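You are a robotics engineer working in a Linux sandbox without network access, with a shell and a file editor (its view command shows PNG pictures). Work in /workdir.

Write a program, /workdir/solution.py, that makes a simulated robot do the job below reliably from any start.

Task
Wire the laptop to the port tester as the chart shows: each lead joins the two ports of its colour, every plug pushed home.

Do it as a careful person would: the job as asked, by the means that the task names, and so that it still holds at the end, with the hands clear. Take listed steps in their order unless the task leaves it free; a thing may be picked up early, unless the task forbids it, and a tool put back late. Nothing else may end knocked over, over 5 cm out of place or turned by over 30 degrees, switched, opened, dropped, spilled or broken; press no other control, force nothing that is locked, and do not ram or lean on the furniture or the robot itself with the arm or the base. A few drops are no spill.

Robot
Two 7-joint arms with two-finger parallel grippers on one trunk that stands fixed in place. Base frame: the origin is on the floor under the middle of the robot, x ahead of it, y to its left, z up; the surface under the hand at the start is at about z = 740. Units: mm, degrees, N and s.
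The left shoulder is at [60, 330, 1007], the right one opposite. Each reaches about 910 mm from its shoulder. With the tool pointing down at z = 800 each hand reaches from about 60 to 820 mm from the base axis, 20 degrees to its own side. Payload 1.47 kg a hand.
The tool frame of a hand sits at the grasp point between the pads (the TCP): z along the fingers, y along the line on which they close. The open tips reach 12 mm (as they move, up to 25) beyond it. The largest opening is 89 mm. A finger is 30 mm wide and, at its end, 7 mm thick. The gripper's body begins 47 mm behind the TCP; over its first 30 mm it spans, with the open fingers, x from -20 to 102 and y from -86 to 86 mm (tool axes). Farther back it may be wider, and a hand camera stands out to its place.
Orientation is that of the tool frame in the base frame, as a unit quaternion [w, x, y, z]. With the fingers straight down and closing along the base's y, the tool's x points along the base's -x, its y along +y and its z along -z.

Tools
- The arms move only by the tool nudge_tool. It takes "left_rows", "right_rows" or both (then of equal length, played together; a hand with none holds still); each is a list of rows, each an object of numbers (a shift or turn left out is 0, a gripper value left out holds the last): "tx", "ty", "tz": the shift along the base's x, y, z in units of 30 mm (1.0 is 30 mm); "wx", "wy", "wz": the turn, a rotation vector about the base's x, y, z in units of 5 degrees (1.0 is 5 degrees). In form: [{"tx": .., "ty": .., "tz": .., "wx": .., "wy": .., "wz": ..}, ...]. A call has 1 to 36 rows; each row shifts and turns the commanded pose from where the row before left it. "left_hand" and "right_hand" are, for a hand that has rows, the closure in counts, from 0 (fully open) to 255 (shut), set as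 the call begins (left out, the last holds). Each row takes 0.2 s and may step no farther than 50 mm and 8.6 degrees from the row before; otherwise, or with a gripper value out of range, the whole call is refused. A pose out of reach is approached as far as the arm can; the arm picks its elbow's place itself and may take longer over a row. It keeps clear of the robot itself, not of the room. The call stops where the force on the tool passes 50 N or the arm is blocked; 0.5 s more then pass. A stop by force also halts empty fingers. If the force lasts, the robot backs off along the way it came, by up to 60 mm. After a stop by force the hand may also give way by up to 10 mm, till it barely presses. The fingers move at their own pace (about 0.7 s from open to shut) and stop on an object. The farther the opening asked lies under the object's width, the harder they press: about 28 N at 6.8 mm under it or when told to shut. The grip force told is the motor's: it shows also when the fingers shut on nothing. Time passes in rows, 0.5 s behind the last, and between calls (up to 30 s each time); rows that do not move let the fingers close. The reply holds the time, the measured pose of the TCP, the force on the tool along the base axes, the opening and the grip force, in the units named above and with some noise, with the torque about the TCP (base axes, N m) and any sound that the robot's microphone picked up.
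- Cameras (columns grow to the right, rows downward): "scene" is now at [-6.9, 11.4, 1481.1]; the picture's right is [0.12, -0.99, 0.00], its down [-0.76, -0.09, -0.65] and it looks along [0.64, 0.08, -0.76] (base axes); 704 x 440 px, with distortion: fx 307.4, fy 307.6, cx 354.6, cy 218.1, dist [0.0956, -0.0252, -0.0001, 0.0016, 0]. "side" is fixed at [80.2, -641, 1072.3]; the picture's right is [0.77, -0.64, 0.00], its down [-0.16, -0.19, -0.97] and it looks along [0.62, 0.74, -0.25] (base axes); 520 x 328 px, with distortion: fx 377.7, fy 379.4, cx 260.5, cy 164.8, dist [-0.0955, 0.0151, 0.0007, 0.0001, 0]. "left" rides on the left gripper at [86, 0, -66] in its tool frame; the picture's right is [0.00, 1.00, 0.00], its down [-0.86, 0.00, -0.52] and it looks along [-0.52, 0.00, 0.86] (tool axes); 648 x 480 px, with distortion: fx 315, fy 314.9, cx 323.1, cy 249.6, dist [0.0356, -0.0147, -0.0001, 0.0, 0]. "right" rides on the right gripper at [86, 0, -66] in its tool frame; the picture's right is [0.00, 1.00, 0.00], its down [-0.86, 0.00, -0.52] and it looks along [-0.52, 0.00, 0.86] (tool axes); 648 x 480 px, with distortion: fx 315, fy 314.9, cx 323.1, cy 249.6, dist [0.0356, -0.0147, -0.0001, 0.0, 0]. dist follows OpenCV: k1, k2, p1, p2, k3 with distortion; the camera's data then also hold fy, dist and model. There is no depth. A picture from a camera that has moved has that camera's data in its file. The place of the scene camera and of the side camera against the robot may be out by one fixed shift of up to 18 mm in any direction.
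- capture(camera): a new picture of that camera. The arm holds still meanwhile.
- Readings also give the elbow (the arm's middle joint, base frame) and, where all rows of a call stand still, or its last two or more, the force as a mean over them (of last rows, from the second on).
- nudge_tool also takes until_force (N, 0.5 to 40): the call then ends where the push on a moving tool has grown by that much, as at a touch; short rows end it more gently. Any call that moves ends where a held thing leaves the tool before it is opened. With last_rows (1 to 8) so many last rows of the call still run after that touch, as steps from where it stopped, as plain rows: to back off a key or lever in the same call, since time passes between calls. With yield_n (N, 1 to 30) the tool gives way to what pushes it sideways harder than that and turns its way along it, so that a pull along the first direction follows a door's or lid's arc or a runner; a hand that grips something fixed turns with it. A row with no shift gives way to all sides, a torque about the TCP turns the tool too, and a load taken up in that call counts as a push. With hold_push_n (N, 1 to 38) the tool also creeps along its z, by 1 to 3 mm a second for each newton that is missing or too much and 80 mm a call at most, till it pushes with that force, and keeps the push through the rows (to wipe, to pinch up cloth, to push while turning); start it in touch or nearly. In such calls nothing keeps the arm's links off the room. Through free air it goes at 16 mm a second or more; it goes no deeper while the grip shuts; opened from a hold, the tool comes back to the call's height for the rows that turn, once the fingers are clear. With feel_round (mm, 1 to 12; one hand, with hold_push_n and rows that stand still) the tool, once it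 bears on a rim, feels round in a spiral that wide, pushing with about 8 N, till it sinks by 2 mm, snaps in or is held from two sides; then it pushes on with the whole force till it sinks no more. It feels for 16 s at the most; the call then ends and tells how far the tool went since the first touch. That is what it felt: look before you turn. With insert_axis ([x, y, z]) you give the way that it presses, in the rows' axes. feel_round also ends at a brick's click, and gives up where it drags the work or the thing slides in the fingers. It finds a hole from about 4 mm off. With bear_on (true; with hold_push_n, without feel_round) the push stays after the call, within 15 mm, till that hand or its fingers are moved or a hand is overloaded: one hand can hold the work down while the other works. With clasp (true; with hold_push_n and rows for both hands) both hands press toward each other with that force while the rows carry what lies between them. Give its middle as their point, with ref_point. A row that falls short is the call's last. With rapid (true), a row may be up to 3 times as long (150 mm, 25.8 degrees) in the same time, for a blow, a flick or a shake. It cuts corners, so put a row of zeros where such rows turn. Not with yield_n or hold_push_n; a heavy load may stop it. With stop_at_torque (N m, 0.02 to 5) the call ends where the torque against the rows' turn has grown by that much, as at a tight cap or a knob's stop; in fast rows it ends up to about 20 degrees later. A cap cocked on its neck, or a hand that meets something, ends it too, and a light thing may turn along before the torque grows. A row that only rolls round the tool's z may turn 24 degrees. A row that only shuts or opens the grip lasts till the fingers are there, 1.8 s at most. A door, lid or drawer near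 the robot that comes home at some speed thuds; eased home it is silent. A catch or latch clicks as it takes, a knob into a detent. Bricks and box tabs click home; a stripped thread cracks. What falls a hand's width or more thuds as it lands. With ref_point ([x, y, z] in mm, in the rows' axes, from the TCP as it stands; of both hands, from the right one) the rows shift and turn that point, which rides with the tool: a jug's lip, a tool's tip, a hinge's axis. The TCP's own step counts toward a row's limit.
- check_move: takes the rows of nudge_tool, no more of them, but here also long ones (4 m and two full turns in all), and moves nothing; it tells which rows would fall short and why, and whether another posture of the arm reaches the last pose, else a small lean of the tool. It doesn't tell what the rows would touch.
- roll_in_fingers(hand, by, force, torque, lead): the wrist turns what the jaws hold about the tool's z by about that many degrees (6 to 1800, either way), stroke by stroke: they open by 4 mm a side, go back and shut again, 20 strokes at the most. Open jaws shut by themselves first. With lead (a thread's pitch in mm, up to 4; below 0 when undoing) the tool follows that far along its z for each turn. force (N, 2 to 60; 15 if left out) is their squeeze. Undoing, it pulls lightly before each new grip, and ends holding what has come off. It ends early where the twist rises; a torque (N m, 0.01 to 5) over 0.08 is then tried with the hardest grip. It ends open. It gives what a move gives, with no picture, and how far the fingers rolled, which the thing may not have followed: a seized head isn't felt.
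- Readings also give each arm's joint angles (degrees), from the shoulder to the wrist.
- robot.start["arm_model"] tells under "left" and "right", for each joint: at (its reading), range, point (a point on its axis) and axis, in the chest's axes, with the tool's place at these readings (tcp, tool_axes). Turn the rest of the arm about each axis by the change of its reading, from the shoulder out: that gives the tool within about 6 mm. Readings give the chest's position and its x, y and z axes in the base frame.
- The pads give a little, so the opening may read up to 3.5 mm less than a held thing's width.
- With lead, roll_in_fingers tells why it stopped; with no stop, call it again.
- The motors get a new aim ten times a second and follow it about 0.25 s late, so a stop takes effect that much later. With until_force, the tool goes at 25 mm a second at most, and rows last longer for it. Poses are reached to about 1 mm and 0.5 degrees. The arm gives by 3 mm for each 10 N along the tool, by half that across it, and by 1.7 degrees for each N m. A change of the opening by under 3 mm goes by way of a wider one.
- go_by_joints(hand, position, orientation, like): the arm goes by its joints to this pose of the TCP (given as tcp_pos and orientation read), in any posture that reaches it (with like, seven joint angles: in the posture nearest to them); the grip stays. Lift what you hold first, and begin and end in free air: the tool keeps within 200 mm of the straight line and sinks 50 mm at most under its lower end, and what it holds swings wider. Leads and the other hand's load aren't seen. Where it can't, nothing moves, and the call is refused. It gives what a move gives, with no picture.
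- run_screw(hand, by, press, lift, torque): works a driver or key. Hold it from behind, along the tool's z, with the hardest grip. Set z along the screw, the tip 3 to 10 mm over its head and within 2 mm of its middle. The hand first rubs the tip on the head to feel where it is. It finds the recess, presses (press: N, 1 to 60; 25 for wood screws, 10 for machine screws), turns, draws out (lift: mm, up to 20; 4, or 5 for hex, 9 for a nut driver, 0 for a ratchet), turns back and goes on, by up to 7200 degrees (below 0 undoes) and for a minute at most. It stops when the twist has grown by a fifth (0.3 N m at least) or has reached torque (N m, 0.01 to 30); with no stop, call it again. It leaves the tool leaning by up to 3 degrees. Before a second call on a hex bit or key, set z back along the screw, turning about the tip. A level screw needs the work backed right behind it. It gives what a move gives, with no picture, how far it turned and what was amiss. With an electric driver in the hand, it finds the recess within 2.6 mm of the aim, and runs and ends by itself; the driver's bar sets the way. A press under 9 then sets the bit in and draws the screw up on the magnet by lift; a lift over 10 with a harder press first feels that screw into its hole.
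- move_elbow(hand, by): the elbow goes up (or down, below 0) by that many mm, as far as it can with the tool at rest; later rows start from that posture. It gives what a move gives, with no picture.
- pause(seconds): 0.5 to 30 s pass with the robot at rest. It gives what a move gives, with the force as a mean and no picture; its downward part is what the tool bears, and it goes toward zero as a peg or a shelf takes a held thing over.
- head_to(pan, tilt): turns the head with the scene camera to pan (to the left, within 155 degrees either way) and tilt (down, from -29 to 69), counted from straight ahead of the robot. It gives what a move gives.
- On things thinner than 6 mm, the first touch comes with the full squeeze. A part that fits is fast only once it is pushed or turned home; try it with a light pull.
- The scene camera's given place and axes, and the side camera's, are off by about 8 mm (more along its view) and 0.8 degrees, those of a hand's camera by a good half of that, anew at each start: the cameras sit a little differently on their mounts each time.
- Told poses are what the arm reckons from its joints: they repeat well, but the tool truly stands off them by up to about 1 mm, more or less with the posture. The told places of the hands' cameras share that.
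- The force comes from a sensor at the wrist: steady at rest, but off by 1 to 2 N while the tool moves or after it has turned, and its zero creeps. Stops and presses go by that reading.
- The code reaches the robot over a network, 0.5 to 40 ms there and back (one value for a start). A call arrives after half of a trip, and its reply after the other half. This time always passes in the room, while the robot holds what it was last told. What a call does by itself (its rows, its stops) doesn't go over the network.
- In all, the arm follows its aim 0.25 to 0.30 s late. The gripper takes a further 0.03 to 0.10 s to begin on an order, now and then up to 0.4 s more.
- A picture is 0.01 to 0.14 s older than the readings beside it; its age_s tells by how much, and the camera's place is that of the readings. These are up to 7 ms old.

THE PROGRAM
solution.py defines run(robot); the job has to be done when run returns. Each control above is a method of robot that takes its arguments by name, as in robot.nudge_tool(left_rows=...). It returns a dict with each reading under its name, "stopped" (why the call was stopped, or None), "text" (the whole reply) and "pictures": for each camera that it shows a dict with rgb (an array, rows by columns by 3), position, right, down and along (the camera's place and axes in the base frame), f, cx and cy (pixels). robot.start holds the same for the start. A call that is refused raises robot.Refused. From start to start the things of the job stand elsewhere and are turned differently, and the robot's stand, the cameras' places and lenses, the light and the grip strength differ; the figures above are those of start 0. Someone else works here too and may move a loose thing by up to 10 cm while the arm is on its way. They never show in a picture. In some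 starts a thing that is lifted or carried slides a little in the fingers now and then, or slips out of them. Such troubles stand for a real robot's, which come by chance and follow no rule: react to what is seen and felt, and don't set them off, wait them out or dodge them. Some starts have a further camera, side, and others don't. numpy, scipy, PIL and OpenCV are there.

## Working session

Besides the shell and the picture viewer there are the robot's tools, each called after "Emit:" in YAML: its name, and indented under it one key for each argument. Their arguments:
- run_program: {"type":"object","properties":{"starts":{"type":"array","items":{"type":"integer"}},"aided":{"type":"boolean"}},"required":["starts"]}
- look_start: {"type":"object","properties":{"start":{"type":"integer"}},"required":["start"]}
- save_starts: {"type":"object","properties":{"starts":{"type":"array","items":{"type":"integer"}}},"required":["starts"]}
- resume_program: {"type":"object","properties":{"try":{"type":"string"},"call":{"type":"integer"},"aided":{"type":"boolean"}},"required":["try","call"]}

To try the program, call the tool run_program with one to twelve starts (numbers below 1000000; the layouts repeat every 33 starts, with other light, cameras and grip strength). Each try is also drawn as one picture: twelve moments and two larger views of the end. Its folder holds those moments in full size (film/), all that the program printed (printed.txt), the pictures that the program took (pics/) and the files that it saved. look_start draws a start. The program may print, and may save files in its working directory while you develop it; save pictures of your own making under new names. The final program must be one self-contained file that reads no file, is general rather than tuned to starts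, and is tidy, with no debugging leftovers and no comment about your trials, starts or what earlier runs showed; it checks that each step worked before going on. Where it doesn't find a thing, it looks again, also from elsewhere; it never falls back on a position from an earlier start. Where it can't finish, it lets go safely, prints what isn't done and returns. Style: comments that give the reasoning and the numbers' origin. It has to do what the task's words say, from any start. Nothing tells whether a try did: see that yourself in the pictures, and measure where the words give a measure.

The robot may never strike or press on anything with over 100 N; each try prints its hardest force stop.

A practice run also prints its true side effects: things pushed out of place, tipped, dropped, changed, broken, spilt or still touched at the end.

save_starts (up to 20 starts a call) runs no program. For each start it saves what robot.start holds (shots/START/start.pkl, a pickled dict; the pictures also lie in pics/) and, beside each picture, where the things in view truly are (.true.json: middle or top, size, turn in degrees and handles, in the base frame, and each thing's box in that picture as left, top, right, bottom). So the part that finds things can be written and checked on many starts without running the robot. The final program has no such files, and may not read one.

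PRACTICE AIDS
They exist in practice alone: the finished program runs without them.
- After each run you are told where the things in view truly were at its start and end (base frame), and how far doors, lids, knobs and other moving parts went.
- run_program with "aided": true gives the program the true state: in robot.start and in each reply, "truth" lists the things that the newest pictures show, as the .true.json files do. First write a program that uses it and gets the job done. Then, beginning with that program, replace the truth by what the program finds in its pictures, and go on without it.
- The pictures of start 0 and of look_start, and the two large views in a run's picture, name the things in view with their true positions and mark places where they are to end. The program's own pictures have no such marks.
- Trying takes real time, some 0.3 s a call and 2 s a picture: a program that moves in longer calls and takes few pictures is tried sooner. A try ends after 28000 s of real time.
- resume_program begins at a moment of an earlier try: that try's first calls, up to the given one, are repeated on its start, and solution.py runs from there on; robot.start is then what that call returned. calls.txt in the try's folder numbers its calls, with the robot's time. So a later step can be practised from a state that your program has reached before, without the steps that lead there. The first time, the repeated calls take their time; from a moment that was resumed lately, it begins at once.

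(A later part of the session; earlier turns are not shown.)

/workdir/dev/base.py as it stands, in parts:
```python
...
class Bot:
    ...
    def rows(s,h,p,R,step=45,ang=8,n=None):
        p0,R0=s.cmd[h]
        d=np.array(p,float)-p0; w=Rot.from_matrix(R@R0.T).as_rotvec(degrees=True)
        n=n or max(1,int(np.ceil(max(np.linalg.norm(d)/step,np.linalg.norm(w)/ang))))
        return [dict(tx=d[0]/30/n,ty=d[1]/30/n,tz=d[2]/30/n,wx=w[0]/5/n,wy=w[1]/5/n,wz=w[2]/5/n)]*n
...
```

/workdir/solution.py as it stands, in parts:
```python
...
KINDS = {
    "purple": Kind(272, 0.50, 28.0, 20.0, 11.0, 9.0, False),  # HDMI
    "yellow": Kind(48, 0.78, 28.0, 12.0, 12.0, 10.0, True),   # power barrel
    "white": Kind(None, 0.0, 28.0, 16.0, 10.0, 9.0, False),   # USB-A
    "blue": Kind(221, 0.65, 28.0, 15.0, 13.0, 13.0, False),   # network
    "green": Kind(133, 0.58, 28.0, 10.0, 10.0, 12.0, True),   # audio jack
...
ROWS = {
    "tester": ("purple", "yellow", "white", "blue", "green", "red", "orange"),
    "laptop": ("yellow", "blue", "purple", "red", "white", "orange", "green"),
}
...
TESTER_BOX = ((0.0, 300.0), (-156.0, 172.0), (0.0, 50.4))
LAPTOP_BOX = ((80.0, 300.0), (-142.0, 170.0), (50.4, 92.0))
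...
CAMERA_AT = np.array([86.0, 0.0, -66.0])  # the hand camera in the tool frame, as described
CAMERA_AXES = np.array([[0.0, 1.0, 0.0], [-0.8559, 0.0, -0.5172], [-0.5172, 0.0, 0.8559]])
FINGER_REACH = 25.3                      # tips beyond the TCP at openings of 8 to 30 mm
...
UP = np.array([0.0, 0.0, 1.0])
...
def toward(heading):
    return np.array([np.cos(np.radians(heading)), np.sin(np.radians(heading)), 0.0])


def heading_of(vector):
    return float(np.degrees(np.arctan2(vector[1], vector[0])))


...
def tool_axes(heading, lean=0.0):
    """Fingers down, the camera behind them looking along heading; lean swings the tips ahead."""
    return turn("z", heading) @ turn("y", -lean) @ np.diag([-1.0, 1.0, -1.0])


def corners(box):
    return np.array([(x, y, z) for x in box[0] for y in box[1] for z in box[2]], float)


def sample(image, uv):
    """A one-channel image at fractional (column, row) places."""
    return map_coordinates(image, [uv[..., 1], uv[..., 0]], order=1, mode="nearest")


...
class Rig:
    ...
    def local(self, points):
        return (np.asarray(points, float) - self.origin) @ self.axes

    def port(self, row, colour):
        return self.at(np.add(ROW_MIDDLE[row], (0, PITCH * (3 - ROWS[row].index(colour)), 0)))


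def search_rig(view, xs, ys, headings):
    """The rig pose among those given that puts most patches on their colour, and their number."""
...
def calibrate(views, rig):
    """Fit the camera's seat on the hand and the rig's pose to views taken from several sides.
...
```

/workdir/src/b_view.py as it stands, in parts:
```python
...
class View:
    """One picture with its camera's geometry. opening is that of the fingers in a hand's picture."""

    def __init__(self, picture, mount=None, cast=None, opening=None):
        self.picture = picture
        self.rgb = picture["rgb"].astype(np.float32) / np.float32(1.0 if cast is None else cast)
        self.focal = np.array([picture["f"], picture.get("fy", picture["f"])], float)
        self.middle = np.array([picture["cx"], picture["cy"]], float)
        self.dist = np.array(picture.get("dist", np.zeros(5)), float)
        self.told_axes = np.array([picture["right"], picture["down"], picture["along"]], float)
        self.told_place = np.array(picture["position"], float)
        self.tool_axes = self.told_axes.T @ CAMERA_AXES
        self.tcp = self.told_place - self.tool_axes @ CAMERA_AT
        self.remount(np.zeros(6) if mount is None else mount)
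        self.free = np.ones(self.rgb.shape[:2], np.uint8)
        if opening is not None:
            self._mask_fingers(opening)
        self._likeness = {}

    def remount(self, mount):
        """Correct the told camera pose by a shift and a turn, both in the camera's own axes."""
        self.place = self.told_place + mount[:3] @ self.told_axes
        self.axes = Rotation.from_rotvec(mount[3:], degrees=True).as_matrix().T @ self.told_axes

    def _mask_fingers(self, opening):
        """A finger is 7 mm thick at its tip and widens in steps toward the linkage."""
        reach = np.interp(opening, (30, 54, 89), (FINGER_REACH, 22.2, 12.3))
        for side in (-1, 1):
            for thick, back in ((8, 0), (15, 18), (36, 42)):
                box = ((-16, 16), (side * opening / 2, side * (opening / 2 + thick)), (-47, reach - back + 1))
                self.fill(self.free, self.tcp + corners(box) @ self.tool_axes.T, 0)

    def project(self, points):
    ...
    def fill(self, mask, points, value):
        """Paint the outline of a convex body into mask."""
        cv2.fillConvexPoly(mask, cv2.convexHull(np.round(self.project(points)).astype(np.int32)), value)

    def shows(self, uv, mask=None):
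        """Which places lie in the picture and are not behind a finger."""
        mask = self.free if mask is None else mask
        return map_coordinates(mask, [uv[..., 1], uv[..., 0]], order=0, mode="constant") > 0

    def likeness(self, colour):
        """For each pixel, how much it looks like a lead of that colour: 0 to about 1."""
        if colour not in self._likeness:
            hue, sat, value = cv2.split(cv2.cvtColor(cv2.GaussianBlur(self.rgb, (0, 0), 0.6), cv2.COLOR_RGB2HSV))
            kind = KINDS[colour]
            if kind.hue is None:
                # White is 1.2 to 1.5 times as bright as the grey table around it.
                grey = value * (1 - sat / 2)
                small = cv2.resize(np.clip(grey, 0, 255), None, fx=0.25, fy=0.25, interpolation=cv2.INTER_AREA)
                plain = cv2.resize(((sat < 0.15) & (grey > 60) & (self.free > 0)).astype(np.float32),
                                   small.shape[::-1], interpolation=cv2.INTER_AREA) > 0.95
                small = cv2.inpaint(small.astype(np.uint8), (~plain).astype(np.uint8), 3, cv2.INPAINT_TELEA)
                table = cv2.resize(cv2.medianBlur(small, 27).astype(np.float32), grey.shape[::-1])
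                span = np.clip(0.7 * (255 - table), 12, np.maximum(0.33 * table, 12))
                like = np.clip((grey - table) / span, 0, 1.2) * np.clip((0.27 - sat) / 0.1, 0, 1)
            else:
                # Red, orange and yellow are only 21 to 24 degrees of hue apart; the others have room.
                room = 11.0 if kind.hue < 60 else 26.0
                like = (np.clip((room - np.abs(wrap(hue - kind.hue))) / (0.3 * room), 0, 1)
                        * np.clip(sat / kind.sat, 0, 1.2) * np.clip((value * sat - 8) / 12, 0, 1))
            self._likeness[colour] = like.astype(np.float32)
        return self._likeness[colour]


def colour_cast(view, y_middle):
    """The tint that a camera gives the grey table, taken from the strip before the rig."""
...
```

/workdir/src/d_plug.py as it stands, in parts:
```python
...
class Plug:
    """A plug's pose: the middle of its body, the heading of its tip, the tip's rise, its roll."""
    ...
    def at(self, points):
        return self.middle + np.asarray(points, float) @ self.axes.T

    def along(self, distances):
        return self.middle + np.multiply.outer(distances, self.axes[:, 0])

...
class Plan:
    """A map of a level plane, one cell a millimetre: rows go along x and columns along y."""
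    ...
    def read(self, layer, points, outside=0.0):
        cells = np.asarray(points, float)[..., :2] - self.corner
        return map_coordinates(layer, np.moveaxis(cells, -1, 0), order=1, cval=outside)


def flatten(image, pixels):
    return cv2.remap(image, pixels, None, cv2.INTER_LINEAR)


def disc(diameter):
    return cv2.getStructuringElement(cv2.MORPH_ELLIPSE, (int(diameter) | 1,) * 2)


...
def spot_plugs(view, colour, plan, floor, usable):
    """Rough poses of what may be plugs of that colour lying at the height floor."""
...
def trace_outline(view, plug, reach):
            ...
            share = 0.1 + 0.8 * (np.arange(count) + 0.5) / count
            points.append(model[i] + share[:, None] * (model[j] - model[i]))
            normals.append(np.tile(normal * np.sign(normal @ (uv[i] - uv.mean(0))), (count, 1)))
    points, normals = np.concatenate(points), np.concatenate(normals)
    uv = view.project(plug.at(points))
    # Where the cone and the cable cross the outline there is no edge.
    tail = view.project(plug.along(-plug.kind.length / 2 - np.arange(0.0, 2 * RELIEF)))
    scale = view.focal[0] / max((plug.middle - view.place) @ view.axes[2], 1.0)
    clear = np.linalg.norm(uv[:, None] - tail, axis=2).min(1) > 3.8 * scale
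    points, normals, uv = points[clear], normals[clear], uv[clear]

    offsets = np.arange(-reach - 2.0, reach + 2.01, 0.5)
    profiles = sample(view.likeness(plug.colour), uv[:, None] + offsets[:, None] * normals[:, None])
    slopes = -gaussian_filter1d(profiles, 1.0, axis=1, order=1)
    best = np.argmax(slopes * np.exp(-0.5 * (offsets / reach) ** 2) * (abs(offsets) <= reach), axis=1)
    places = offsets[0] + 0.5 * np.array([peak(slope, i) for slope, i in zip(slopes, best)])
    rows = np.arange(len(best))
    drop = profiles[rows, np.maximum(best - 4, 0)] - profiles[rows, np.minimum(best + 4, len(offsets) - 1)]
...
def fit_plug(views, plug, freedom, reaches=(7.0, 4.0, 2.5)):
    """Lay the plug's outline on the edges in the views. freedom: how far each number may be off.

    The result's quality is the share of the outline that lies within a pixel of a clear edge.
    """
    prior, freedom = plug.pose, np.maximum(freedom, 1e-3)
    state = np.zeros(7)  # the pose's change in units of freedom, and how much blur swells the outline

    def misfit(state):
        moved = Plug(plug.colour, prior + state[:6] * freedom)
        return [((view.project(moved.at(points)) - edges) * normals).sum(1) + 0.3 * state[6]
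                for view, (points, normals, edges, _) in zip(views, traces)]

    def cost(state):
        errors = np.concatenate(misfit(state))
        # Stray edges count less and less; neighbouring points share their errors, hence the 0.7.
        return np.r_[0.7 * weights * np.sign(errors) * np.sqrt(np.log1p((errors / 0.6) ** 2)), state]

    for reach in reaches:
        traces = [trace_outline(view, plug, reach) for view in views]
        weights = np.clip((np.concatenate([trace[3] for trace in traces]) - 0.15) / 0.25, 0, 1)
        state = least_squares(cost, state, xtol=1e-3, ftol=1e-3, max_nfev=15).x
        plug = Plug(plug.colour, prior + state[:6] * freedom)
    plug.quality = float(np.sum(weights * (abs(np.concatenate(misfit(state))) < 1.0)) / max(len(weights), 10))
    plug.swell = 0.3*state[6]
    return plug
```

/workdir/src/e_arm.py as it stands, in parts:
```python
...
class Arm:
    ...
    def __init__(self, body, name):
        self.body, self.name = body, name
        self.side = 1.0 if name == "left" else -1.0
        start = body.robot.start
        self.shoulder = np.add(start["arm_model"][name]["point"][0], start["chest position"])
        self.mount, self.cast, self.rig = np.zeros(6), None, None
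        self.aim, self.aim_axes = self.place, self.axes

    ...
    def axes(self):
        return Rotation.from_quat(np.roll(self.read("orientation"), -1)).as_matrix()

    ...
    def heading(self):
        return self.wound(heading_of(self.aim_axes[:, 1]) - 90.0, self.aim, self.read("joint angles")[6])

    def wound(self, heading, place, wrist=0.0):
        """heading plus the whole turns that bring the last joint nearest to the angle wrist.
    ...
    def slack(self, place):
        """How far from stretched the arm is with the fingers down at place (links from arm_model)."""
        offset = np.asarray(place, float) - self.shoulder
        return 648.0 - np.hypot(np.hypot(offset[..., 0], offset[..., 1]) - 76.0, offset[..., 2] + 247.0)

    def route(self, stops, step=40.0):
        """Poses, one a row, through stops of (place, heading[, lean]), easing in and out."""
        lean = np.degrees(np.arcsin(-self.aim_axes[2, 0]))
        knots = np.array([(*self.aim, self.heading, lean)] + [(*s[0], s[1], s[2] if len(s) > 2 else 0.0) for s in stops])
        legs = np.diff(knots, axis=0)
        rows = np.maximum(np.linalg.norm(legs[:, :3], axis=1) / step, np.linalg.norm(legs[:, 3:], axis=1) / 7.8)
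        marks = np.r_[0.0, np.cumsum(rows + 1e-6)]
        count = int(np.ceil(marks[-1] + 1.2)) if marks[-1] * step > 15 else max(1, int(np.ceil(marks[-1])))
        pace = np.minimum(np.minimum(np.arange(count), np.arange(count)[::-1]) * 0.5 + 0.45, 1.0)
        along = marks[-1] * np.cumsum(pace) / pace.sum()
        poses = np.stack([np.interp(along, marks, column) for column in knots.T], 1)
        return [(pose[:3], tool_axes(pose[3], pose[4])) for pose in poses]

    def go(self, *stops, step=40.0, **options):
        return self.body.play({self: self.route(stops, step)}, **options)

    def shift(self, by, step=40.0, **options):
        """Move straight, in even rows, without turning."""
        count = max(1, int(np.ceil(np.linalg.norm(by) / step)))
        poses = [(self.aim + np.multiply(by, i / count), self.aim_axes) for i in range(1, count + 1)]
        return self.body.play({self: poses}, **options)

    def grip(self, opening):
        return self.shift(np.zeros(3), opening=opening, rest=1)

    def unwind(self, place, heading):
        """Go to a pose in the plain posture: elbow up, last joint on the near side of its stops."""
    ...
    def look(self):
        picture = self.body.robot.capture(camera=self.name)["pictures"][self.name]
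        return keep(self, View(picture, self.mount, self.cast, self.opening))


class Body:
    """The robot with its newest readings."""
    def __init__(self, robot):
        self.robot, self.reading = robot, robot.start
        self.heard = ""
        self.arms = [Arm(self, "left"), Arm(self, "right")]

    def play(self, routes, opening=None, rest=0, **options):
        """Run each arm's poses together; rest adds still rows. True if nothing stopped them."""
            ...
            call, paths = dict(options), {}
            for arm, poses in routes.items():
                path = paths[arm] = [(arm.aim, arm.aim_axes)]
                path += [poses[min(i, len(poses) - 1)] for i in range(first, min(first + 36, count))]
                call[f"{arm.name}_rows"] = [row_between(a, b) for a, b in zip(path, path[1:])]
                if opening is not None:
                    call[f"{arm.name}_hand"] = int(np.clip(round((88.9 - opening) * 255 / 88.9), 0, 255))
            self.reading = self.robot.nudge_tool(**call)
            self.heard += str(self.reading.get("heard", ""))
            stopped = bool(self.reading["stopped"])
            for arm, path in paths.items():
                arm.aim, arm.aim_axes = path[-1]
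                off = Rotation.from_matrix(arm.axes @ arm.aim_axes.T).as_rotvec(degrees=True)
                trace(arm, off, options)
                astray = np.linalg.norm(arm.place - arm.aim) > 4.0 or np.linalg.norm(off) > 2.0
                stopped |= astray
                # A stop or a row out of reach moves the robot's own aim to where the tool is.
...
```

```bash
cd /workdir && python - <<'E'
import re
def sub(f,a,b):
    s=open(f).read(); assert a in s,(f,a); open(f,'w').write(s.replace(a,b,1))
sub('src/b_view.py','''    """One picture with its camera's geometry. opening is that of the fingers in a hand's picture."""

    def __init__(self, picture, mount=None, cast=None, opening=None):
        self.picture = picture
        self.rgb = picture["rgb"].astype(np.float32) / np.float32(1.0 if cast is None else cast)
''','''    """A hand camera's picture with its geometry, tied to the TCP as the arm reads it."""

    def __init__(self, picture, tcp, opening, mount, cast):
        self.picture = picture
        self.rgb = picture["rgb"].astype(np.float32) / np.float32(cast)
''')
sub('src/b_view.py','''        self.told_place = np.array(picture["position"], float)
        self.tool_axes = self.told_axes.T @ CAMERA_AXES
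        self.tcp = self.told_place - self.tool_axes @ CAMERA_AT
        self.remount(np.zeros(6) if mount is None else mount)
        self.free = np.ones(self.rgb.shape[:2], np.uint8)
        if opening is not None:
            self._mask_fingers(opening)
''','''        self.tcp, self.tool_axes = tcp, self.told_axes.T @ CAMERA_AXES
        self.told_place = tcp + self.tool_axes @ CAMERA_AT
        self.remount(mount)
        self.free = np.ones(self.rgb.shape[:2], np.uint8)
        self._mask_fingers(opening)
        self.hsv = cv2.split(cv2.cvtColor(cv2.GaussianBlur(self.rgb, (0, 0), 0.6), cv2.COLOR_RGB2HSV))
''')
sub('src/b_view.py','''hue, sat, value = cv2.split(cv2.cvtColor(cv2.GaussianBlur(self.rgb, (0, 0), 0.6), cv2.COLOR_RGB2HSV))''','hue, sat, value = self.hsv')
sub('src/e_arm.py','np.zeros(6), None, None','np.zeros(6), np.ones(3), None')
sub('src/e_arm.py','View(picture, self.mount, self.cast, self.opening)','View(picture, self.place, self.opening, self.mount, self.cast)')
sub('src/e_arm.py','''    def route(self, stops, step=40.0):
        """Poses, one a row, through stops of (place, heading[, lean]), easing in and out."""
''','''    def within(self, place, margin=10.0):
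        """place, drawn toward the shoulder as far as needed to be in reach."""
        inward = -toward(heading_of(place - self.shoulder))
        return next(place + d * inward for d in np.arange(0.0, 900.0, 4.0) if self.slack(place + d * inward) > margin)

    def bearable(self, heading, place):
        """The wound heading, cut to what the last joint can do without the elbow swinging out."""
        middle = heading_of(place - self.shoulder) + self.side * 180.0
        return float(np.clip(heading, middle - 170.0, middle + 170.0))

    def route(self, stops, step=40.0, ramp=2):
        """Poses, one a row, through stops of (place, heading[, lean]), easing in and out over ramp rows."""
''')
sub('src/e_arm.py','''        count = int(np.ceil(marks[-1] + 1.2)) if marks[-1] * step > 15 else max(1, int(np.ceil(marks[-1])))
        pace = np.minimum(np.minimum(np.arange(count), np.arange(count)[::-1]) * 0.5 + 0.45, 1.0)
''','''        pace = np.zeros(0)
        while pace.sum() < marks[-1]:
            index = np.arange(len(pace) + 1)
            pace = np.minimum((np.minimum(index, index[::-1]) + 0.7) / ramp, 1.0)
''')
sub('src/e_arm.py','''    def go(self, *stops, step=40.0, **options):
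        return self.body.play({self: self.route(stops, step)}, **options)''','''    def go(self, *stops, step=40.0, ramp=2, **options):
        return self.body.play({self: self.route(stops, step, ramp)}, **options)''')
sub('src/e_arm.py','''self.heard += str(self.reading.get("heard", ""))''','''self.told += self.reading["text"]''')
s=open('src/e_arm.py').read().replace('self.heard','self.told'); open('src/e_arm.py','w').write(s)
sub('src/d_plug.py','''    clear = np.linalg.norm(uv[:, None] - tail, axis=2).min(1) > 3.8 * scale
''','''    clear = (np.linalg.norm(uv[:, None] - tail, axis=2).min(1) > 3.8 * scale) & view.shows(uv)
''')
sub('src/d_plug.py','''    plug.swell = 0.3*state[6]
''','')
E
cat > src/z_debug.py <<'E'

import pickle, time, os, traceback
np.set_printoptions(suppress=True, precision=2, linewidth=200)
_T0=time.time(); _N=[0]; _C=[0]; _L=open('log.txt','w'); _B=[None]
def _p(*a): print(*a,file=_L,flush=True)
def note(*a): _p('#',*[round(float(x),2) if isinstance(x,(float,np.floating)) else x for x in a])
def keep(arm,view):
    _N[0]+=1
    pickle.dump(dict(view.picture,rgb=cv2.imencode('.png',view.picture['rgb'])[1],mount=arm.mount,cast=arm.cast,opening=arm.opening,arm=arm.name,tcp=arm.place,rig=None if arm.rig is None else (*arm.rig.origin,arm.rig.heading),truth=_B[0]),open('p%03d.pkl'%_N[0],'wb'))
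    _p('  pic p%03d'%_N[0],arm.name)
    return view
def trace(arm,off,options):
    r=arm.body.reading
    _p('    >c%d t%.0f r%.0f'%(_C[0],r['clock'],time.time()-_T0),arm.name[0],arm.aim.round(1),'h%.0f'%arm.heading,'e',(arm.place-arm.aim).round(1),off.round(1),'F',arm.read('contact_force'),'w',arm.opening,np.round(arm.read('joint angles')).astype(int),r['text'].split('head pan')[1].partition('\n')[2].replace('\n',' | ').replace('the force on the tool changed by as much as was asked; the commanded pose now lies on the row\'s line, as far along as the tool got','touch')[:400])
class _Count:
    def __init__(s,r): s._r=r
    def __getattr__(s,k):
        v=getattr(s._r,k)
        if k in('start','Refused'): return v
        def f(**kw):
            _C[0]+=1; r=v(**kw)
            if k=='capture': _B[0]=r.get('truth')
            return r
        return f
_run=run
def run(robot):
    try: _run(_Count(robot))
    except Exception: _p(traceback.format_exc()); raise
E
cat > src/f_table.py <<'E'
# ----------------------------------------------------------------------------------------------
# What lies on the table
# ----------------------------------------------------------------------------------------------

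def seated(rig, row, colour):
    """A plug as it sits when it is home: its shoulder against the port's face."""
    middle = rig.port(row, colour) - rig.axes[:, 0] * KINDS[colour].length / 2
    return Plug(colour, (*middle, rig.heading, 0, 0))


def table_part(view, rig, home):
    """The pixels of a view that show neither the fingers, the rig nor a plug in its port."""
    usable = view.free.copy()
    for box in (TESTER_BOX, LAPTOP_BOX):
        view.fill(usable, rig.at(corners(box)), 0)
    for row, colour in home:
        view.fill(usable, seated(rig, row, colour).at(corners(((-17, 14), (-13, 13), (-9, 9)))), 0)
    return usable


def loose_plugs(view, colour, plan, rig, usable):
    """The plugs of a colour that lie on the table, the best seen first."""
    found = []
    for rough in spot_plugs(view, colour, plan, rig.origin[2], usable):
        plug = fit_plug([view], rough, (5, 5, 0, 10, 0, 0))
        plug.quality = (plug.quality + min(rough.quality, 1.0)) / 2
        found.append(plug)
    return sorted((plug for plug in found if plug.quality > 0.5), key=lambda plug: -plug.quality)


def crowding(view, plug, usable):
    """The share of the fingers' landing places, left and right of a plug, that leads take up."""
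    usable = usable.copy()
    kind = plug.kind
    view.fill(usable, plug.at(corners([(-size / 2 - 1.5, size / 2 + 1.5) for size in kind[2:5]])), 0)
    spots = [(x, side * (kind.width / 2 + y), 3 - kind.height / 2)
             for x in range(-22, 15) for y in range(2, 14) for side in (-1, 1)]
    uv = view.project(plug.at(spots))
    taken = np.any([sample(view.likeness(colour), uv) > 0.45 for colour in KINDS], 0)
    return float(np.mean(taken & view.shows(uv, usable)))


class Table(Plan):
    """A map of the table before and beside the rig, filled in view by view."""

    def __init__(self, rig):
        x, y, self.z = rig.origin
        super().__init__((round(x) - STRIP - 20, round(x) + 150), (round(y) - 520, round(y) + 600))
        self.front = x - STRIP
        self.grey = np.zeros(self.x.shape, bool)
        self.leads = {colour: np.zeros(self.x.shape, bool) for colour in KINDS}
        self.plugs = []

    def add(self, view, rig, home, colours):
        usable = table_part(view, rig, home)
        pixels = self.pixels(view, self.z + 3)
        _, sat, value = (flatten(channel, pixels) for channel in view.hsv)
        plain = (flatten(usable, pixels) > 0) & (sat < 0.17) & (self.x > self.front)
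        if plain.any():
            self.grey |= plain & (value > 0.5 * np.median(value[plain]))
        for colour in KINDS:
            self.leads[colour] |= flatten(view.likeness(colour) * usable, pixels) > 0.45
        for colour in colours:
            for plug in loose_plugs(view, colour, self, rig, usable):
                plug.crowding = crowding(view, plug, usable)
                same = [p for p in self.plugs if p.colour == colour and np.linalg.norm(p.middle - plug.middle) < 25]
                if all(p.quality < plug.quality for p in same):
                    self.plugs = [p for p in self.plugs if p not in same] + [plug]

    def room(self, colour):
        """For each cell, how far the nearest thing is that is neither bare table nor that lead."""
        others = np.any([cv2.blur(np.float32(lead), (3, 3)) > 0.5
                         for other, lead in self.leads.items() if other != colour], 0)
        own = np.uint8(self.leads[colour] & (cv2.blur(np.float32(self.leads[colour]), (61, 61)) < 0.25))
        free = (self.grey | (cv2.dilate(own, disc(25)) > 0)) & ~others & (self.x > self.front)
        return cv2.distanceTransform(cv2.morphologyEx(np.uint8(free), cv2.MORPH_CLOSE, disc(5)) & ~others,
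                                     cv2.DIST_L2, 5)


E
cat > src/g_job.py <<'E'
# ----------------------------------------------------------------------------------------------
# The job
# ----------------------------------------------------------------------------------------------

STRIP = 215
GRIP_BACK = 4.0
HANG = 312.0
HANG_BACK = 50.0


class Setback(Exception):
    """A step didn't work out; the table has to be looked at again."""


class Job:
    def __init__(self, robot):
        self.body = Body(robot)
        self.arms = self.body.arms
        self.home = set()
        self.setbacks = dict.fromkeys(KINDS, 0)
        self.rig = self.table = None

    def other(self, arm):
        return self.arms[arm is self.arms[0]]

    def park(self, arm):
        arm.go((np.array([360.0, arm.side * 540.0, 1020.0]), arm.side * 90.0))

    def get_ready(self):
        for arm in self.arms:
            arm.unwind(np.array([470.0, arm.side * 230.0, 1000.0]), 0.0)
        for arm in self.arms:
            arm.cast = colour_cast(arm.look(), 0.0)
            arm.rig, score = search_rig(arm.look(), np.arange(500, 760, 4.0), np.arange(-350, 350, 4.0), np.arange(-12, 12.1, 3))
            note("rig", arm.cast, arm.rig.origin, score)
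        for arm in self.arms:
            self.park(self.other(arm))
            y = arm.side * max(arm.side * arm.rig.origin[1] + 20, -80) - arm.rig.origin[1]
            views = []
            for x, z, heading in ((-20, 150, 180), (-20, 150, 125), (-30, 150, 70), (-50, 170, 0), (10, 125, 0), (-35, 70, 0)):
                arm.go((arm.rig.at((x, y, z)), arm.side * heading), opening=22, rest=2)
                views.append(arm.look())
            arm.go((arm.rig.at((-60, y, FINGER_REACH + 6)), 0.0))
            arm.shift(-12 * UP, step=1, until_force=3)
            arm.rig.origin[2] = arm.place[2] - FINGER_REACH
            arm.shift(150 * UP)
            arm.mount, arm.rig, share = calibrate(views, arm.rig)
            note("share", share)
        self.rig = Rig(*np.mean([(*arm.rig.origin, arm.rig.heading) for arm in self.arms], 0))

    def next_row(self, colour):
        return next((row for row in ROWS if (row, colour) not in self.home), None)

    def survey(self):
        routes = {}
        for arm in self.arms:
            place = arm.within(self.rig.at((-120, arm.side * 230, 250)))
            heading = arm.bearable(arm.side * 10.0, place) + arm.side * 5
            if abs(arm.read("joint angles")[2]) > 35:
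                arm.unwind(arm.aim, arm.bearable(arm.heading, arm.aim))
            routes[arm] = arm.route([(place, heading)])
        self.body.play(routes, opening=0, rest=1)
        self.table = Table(self.rig)
        for arm in self.arms:
            self.table.add(arm.look(), arm.rig, self.home, [c for c in KINDS if self.next_row(c)])
        note("survey", *["%s(%.0f,%.0f,h%.0f q%.2f c%.2f)" % (p.colour, *p.middle[:2], p.heading, p.quality, p.crowding) for p in self.table.plugs])

    def serves(self, arm, row, colour):
        return arm.slack(seated(self.rig, row, colour).middle + 20 * UP) > 0

    def choose(self):
        def cost(option):
            arm, plug = option
            colour, row = plug.colour, self.next_row(plug.colour)
            total = 300 * plug.crowding + 30 * max(0.85 - plug.quality, 0) + 4 * self.setbacks[colour]
            if row == "tester":
                total += 1 + ROWS[row].index(colour)
            else:
                low, high = sorted(self.rig.port(r, colour)[1] for r in ROWS)
                if any(low - 30 < self.rig.port("tester", c)[1] < high + 30 for c in KINDS if ("tester", c) not in self.home):
                    total += 40
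            total += 0.0 if self.serves(arm, row, colour) else 0.6
            return total - 0.001 * min(arm.slack(plug.middle + 20 * UP), arm.slack(self.rig.port(row, colour)) + 60)

        options = [(arm, plug) for arm in self.arms for plug in self.table.plugs if arm.slack(plug.middle + 20 * UP) > 12]
        return min(options, key=cost, default=None)

    def close_look(self, arm, plug):
        views = []
        for ahead, above in ((40, 90), (-GRIP_BACK, 50)):
            place = arm.within(plug.middle + ahead * toward(plug.heading) + above * UP)
            heading = arm.bearable(arm.wound(plug.heading, plug.middle), place)
            stops = [(place, heading)]
            if not views:
                stops.insert(0, (arm.within(place + 50 * UP), heading))
            arm.go(*stops, opening=45, rest=1)
            view = arm.look()
            usable = table_part(view, arm.rig, self.home)
            around = Plan(*[(round(c) - 130, round(c) + 130) for c in plug.middle[:2]])
            found = loose_plugs(view, plug.colour, around, arm.rig, usable)
            if not found:
                raise Setback("the plug is no longer there")
            plug = max(found, key=lambda p: p.quality - 0.003 * np.linalg.norm(p.middle - plug.middle))
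            plug.crowding = crowding(view, plug, usable)
            note("close", plug.pose, plug.quality, plug.crowding)
            views.append(view)
        return plug

    def grasp(self, arm, plug):
        kind, table = plug.kind, arm.rig.origin[2]
        place = plug.along(-GRIP_BACK)
        place[2] = table + FINGER_REACH + 6
        arm.go((place, arm.bearable(arm.wound(plug.heading, place), place)), opening=kind.width + 8, until_force=8)
        arm.shift(-9 * UP, step=1, until_force=3)
        touched = arm.place[2] - FINGER_REACH
        arm.shift((arm.place[2] + 0.8 - arm.aim[2]) * UP)
        arm.shift(np.zeros(3), opening=0, rest=2)
        arm.held = plug.colour
        arm.width = arm.opening
        middle = np.r_[plug.middle[:2], np.clip(touched, table - 1, table + 1) + kind.height / 2]
        arm.offset = (middle - arm.place) @ arm.axes * (1, 0, 1)
        note("grasp", plug.colour, "touched", touched - table, "w", arm.opening, "offset", arm.offset)
        if abs(arm.opening - kind.width) > 2.5:
            raise Setback("the fingers don't hold the plug alone")
        arm.look()
        self.carry(arm, (arm.aim + 30 * UP, arm.heading))

    def carry(self, arm, *stops, **options):
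        done = arm.go(*stops, **options)
        if abs(arm.opening - arm.width) > 1.5 or not done:
            raise Setback("lost on the way")

    def lay_spot(self, arm, colour):
        anchor = seated(self.rig, "tester", colour).along(-22.0)
        anchor[2] = self.table.z
        room = self.table.room(colour)
        others = np.array([p.middle for p in self.table.plugs if p.colour != colour]).reshape(-1, 3)
        options = []
        for run in np.arange(-87.0, 88.0, 2.0):
            for span in np.arange(150.0, 276.0, 12.5):
                tip = anchor - span * toward(run)
                heading = arm.bearable(run, tip + 100 * toward(run))
                if arm.slack(tip + HANG_BACK * toward(heading) + (HANG + 25) * UP) < 5:
                    continue
                free = self.table.read(room, tip + np.multiply.outer((10.0, 25.0, 40.0, 55.0), toward(heading))).min()
                cable = tip + np.multiply.outer(np.arange(0.0, span, 10.0), toward(run))
                gaps = np.linalg.norm(cable[:, None] - others, axis=2).min(0)
                cost = 3 * max(45 - free, 0) + 0.4 * (275 - span) + 0.3 * abs(heading - run) + np.maximum(45 - gaps, 0).sum()
                if not any(self.serves(a, "laptop", colour) and a.slack(tip + 25 * toward(run) + 25 * UP) > 25 for a in self.arms):
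                    cost += 30
                options.append((cost, tip, heading, run, span, free))
        best = min(options, key=lambda option: option[0])
        note("lay", *best)
        return best[1:4]

    def lay_out(self, arm, colour):
        tip, last, run = self.lay_spot(arm, colour)
        first = arm.heading
        y = self.rig.local(arm.aim - 80 * toward(first))[1]
        start = self.rig.at((-90, np.sign(y) * max(abs(y), 215) if abs(y) > 120 else y, HANG + 45))
        start = arm.within(start + HANG_BACK * toward(first), 25) - HANG_BACK * toward(first)
        self.carry(arm, (start + HANG_BACK * toward(first), first), step=25, ramp=5)
        stops = []
        for share in np.linspace(0.125, 1, 8):
            heading = first + share * (last - first)
            point = start + share * (tip + (HANG + 25) * UP - start)
            stops.append((arm.within(point + HANG_BACK * toward(heading), 4), heading))
        self.carry(arm, *stops, ramp=5.4)
        end = arm.rig.port("tester", colour) - 55 * arm.rig.axes[:, 0] + 65 * UP
        self.carry(arm, (tip + HANG_BACK * toward(last) + (HANG - 4) * UP, last),
                   (arm.within(tip + (HANG_BACK + 50) * toward(last) + (HANG - 50) * UP, 4), last), (end, 0.0), step=20)

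    def insert(self, arm, row, colour):
        kind, rig = KINDS[colour], arm.rig
        ahead = rig.axes[:, 0]
        goal = seated(rig, row, colour).middle - tool_axes(rig.heading) @ arm.offset
        before = goal - 32 * ahead
        if row == "laptop":
            anchor = rig.port("tester", colour)
            via = rig.at((-80, rig.local((anchor + goal) / 2)[1], 125))
            self.carry(arm, (via, 0.3 * arm.heading), (before + 35 * UP, rig.heading), (before, rig.heading), rest=2)
        else:
            self.carry(arm, (before, rig.heading), rest=2)
        arm.look()
        self.carry(arm, (goal - (kind.tip + 3) * ahead, rig.heading))
        arm.shift((kind.tip + 9) * ahead, step=1.5, until_force=6)
        told = self.body.told
        short = (goal - arm.place) @ ahead
        note("contact", row, colour, "short", short, "tip", kind.tip, "off", arm.place - goal)
        if short > kind.tip - 3:
            arm.shift(np.zeros(3), rest=2, hold_push_n=20, feel_round=3, insert_axis=list(map(float, ahead)))
        else:
            arm.shift((short + 14) * ahead, step=1.5, until_force=16)
        told += self.body.told
        short = (goal - arm.place) @ ahead
        note("pushed", row, colour, "short", short, "snap" in told, "off", arm.place - goal)
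        arm.shift(arm.place - arm.aim - 0.5 * ahead)
        if "snap" not in told and short > 1.5:
            arm.look()
            arm.shift(-25 * ahead)
            arm.go((rig.at((-100, rig.local(goal)[1], 100)), 0.0), (rig.at((-130, rig.local(goal)[1], 30)), arm.side * 120))
            raise Setback("not home")
        arm.grip(kind.width + 7)
        arm.held = None
        self.home.add((row, colour))
        arm.go((arm.aim + 25 * UP, rig.heading), (arm.within(arm.aim + 110 * UP - 30 * ahead), rig.heading))

    def work(self):
        for _ in range(19):
            if len(self.home) == 14:
                break
            self.survey()
            choice = self.choose()
            if choice is None:
                break
            arm, plug = choice
            colour, row = plug.colour, self.next_row(plug.colour)
            note("JOB", arm.name, colour, row)
            self.park(self.other(arm))
            try:
                self.grasp(arm, self.close_look(arm, plug))
                if row == "tester":
                    self.lay_out(arm, colour)
                self.insert(arm, row, colour)
            except Setback as setback:
                note("SETBACK", setback)
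                self.setbacks[colour] += 1
                arm.grip(30)
                arm.go((arm.within(np.r_[arm.aim[:2], max(arm.aim[2], 900)]), arm.heading))
        self.survey()


def run(robot):
    job = Job(robot)
    job.get_ready()
    job.work()
    print(len(job.home), "home")
E
cat > dev/mk.sh <<'E'
cd /workdir; cat src/[a-z]*.py > solution.py; python -m pyflakes solution.py 2>/dev/null; python -c "import ast;ast.parse(open('/workdir/solution.py').read())"
E
sh dev/mk.sh; df -h /workdir | tail -1
```

```text
/dev/vda        252G  1.9G   80G   3% /
```

Emit:
run_program:
  starts: [6,9]
  aided: true

```text
start 6: the program ran to its end; ended at 627 s after 337 calls; force stops 0; side effects: none; picture: runs/008_start6/film.png
truly, at the start (base frame, mm): yellow lead middle [675.0, -316.0, 743.0]; yellow plug middle [826.0, -306.0, 746.0], turned -86.0 degrees; yellow plug middle [523.0, -325.0, 746.0], turned -86.0 degrees; blue lead middle [723.0, 256.0, 743.0]; blue plug middle [876.0, 251.0, 746.0], turned -91.0 degrees; blue plug middle [569.0, 257.0, 746.0], turned -91.0 degrees; purple lead middle [607.0, 209.0, 743.0]; purple plug middle [757.0, 195.0, 745.0], turned -94.0 degrees; purple plug middle [455.0, 218.0, 745.0], turned -94.0 degrees; red lead middle [605.0, -390.0, 743.0]; red plug middle [757.0, -383.0, 745.0], turned -88.0 degrees; red plug middle [454.0, -396.0, 745.0], turned -88.0 degrees; white lead middle [640.0, 352.0, 743.0]; white plug middle [779.0, 293.0, 745.0], turned -113.0 degrees; white plug middle [501.0, 413.0, 745.0], turned -113.0 degrees; orange lead middle [627.0, -177.0, 743.0]
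truly, at the end (base frame, mm): yellow lead middle [567.0, 116.0, 769.0]; yellow plug middle [677.0, 136.0, 806.0], turned -90.0 degrees; yellow plug middle [597.0, 73.0, 766.0], turned 90.0 degrees; blue lead middle [455.0, 18.0, 740.0]; blue plug middle [366.0, 39.0, 646.0], turned 126.0 degrees; blue plug middle [598.0, -11.0, 766.0], turned 90.0 degrees; purple lead middle [484.0, 42.0, 749.0]; purple plug middle [428.0, -93.0, 745.0], turned 173.0 degrees; purple plug middle [596.0, 115.0, 767.0], turned 91.0 degrees; red lead middle [496.0, -179.0, 753.0]; red plug middle [462.0, -322.0, 745.0], turned -178.0 degrees; red plug middle [596.0, -95.0, 767.0], turned 90.0 degrees; white lead middle [640.0, 352.0, 743.0]; white plug middle [779.0, 293.0, 745.0], turned -113.0 degrees; white plug middle [501.0, 413.0, 745.0], turned -113.0 degrees; orange lead middle [626.0, -192.0, 743.0]
5 home

start 9: the program ran to its end; ended at 820 s after 417 calls; force stops 1, the hardest at 54 N; side effects: none; picture: runs/008_start9/film.png
truly, at the start (base frame, mm): yellow lead middle [647.0, -309.0, 743.0]; yellow plug middle [796.0, -337.0, 746.0], turned -97.0 degrees; yellow plug middle [498.0, -287.0, 746.0], turned -92.0 degrees; blue lead middle [708.0, 406.0, 743.0]; blue plug middle [860.0, 384.0, 746.0], turned -98.0 degrees; blue plug middle [555.0, 425.0, 746.0], turned -98.0 degrees; purple lead middle [637.0, 234.0, 743.0]; purple plug middle [784.0, 272.0, 745.0], turned -75.0 degrees; purple plug middle [491.0, 192.0, 745.0], turned -75.0 degrees; red lead middle [612.0, -319.0, 744.0]; red plug middle [759.0, -283.0, 745.0], turned -79.0 degrees; red plug middle [466.0, -344.0, 745.0], turned -89.0 degrees; white lead middle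 [599.0, 300.0, 743.0]; white plug middle [743.0, 348.0, 745.0], turned -72.0 degrees; white plug middle [455.0, 255.0, 745.0], turned -72.0 degrees; orange lead middle [732.0, -308.0, 744.0]
truly, at the end (base frame, mm): yellow lead middle [564.0, 128.0, 783.0]; yellow plug middle [677.0, 136.0, 806.0], turned 90.0 degrees; yellow plug middle [597.0, 73.0, 766.0], turned -91.0 degrees; blue lead middle [569.0, 35.0, 775.0]; blue plug middle [679.0, 94.0, 806.0], turned -90.0 degrees; blue plug middle [598.0, -11.0, 766.0], turned 90.0 degrees; purple lead middle [455.0, 92.0, 743.0]; purple plug middle [363.0, 72.0, 651.0], turned 102.0 degrees; purple plug middle [596.0, 115.0, 767.0], turned 91.0 degrees; red lead middle [558.0, 3.0, 791.0]; red plug middle [673.0, 8.0, 807.0], turned -85.0 degrees; red plug middle [548.0, -81.0, 749.0], turned 31.0 degrees; white lead middle [454.0, 36.0, 739.0]; white plug middle [367.0, 41.0, 644.0], turned 53.0 degrees; white plug middle [597.0, 31.0, 766.0], turned 90.0 degrees; orange lead middle [565.0, -119.0, 801.0]
11 home
```

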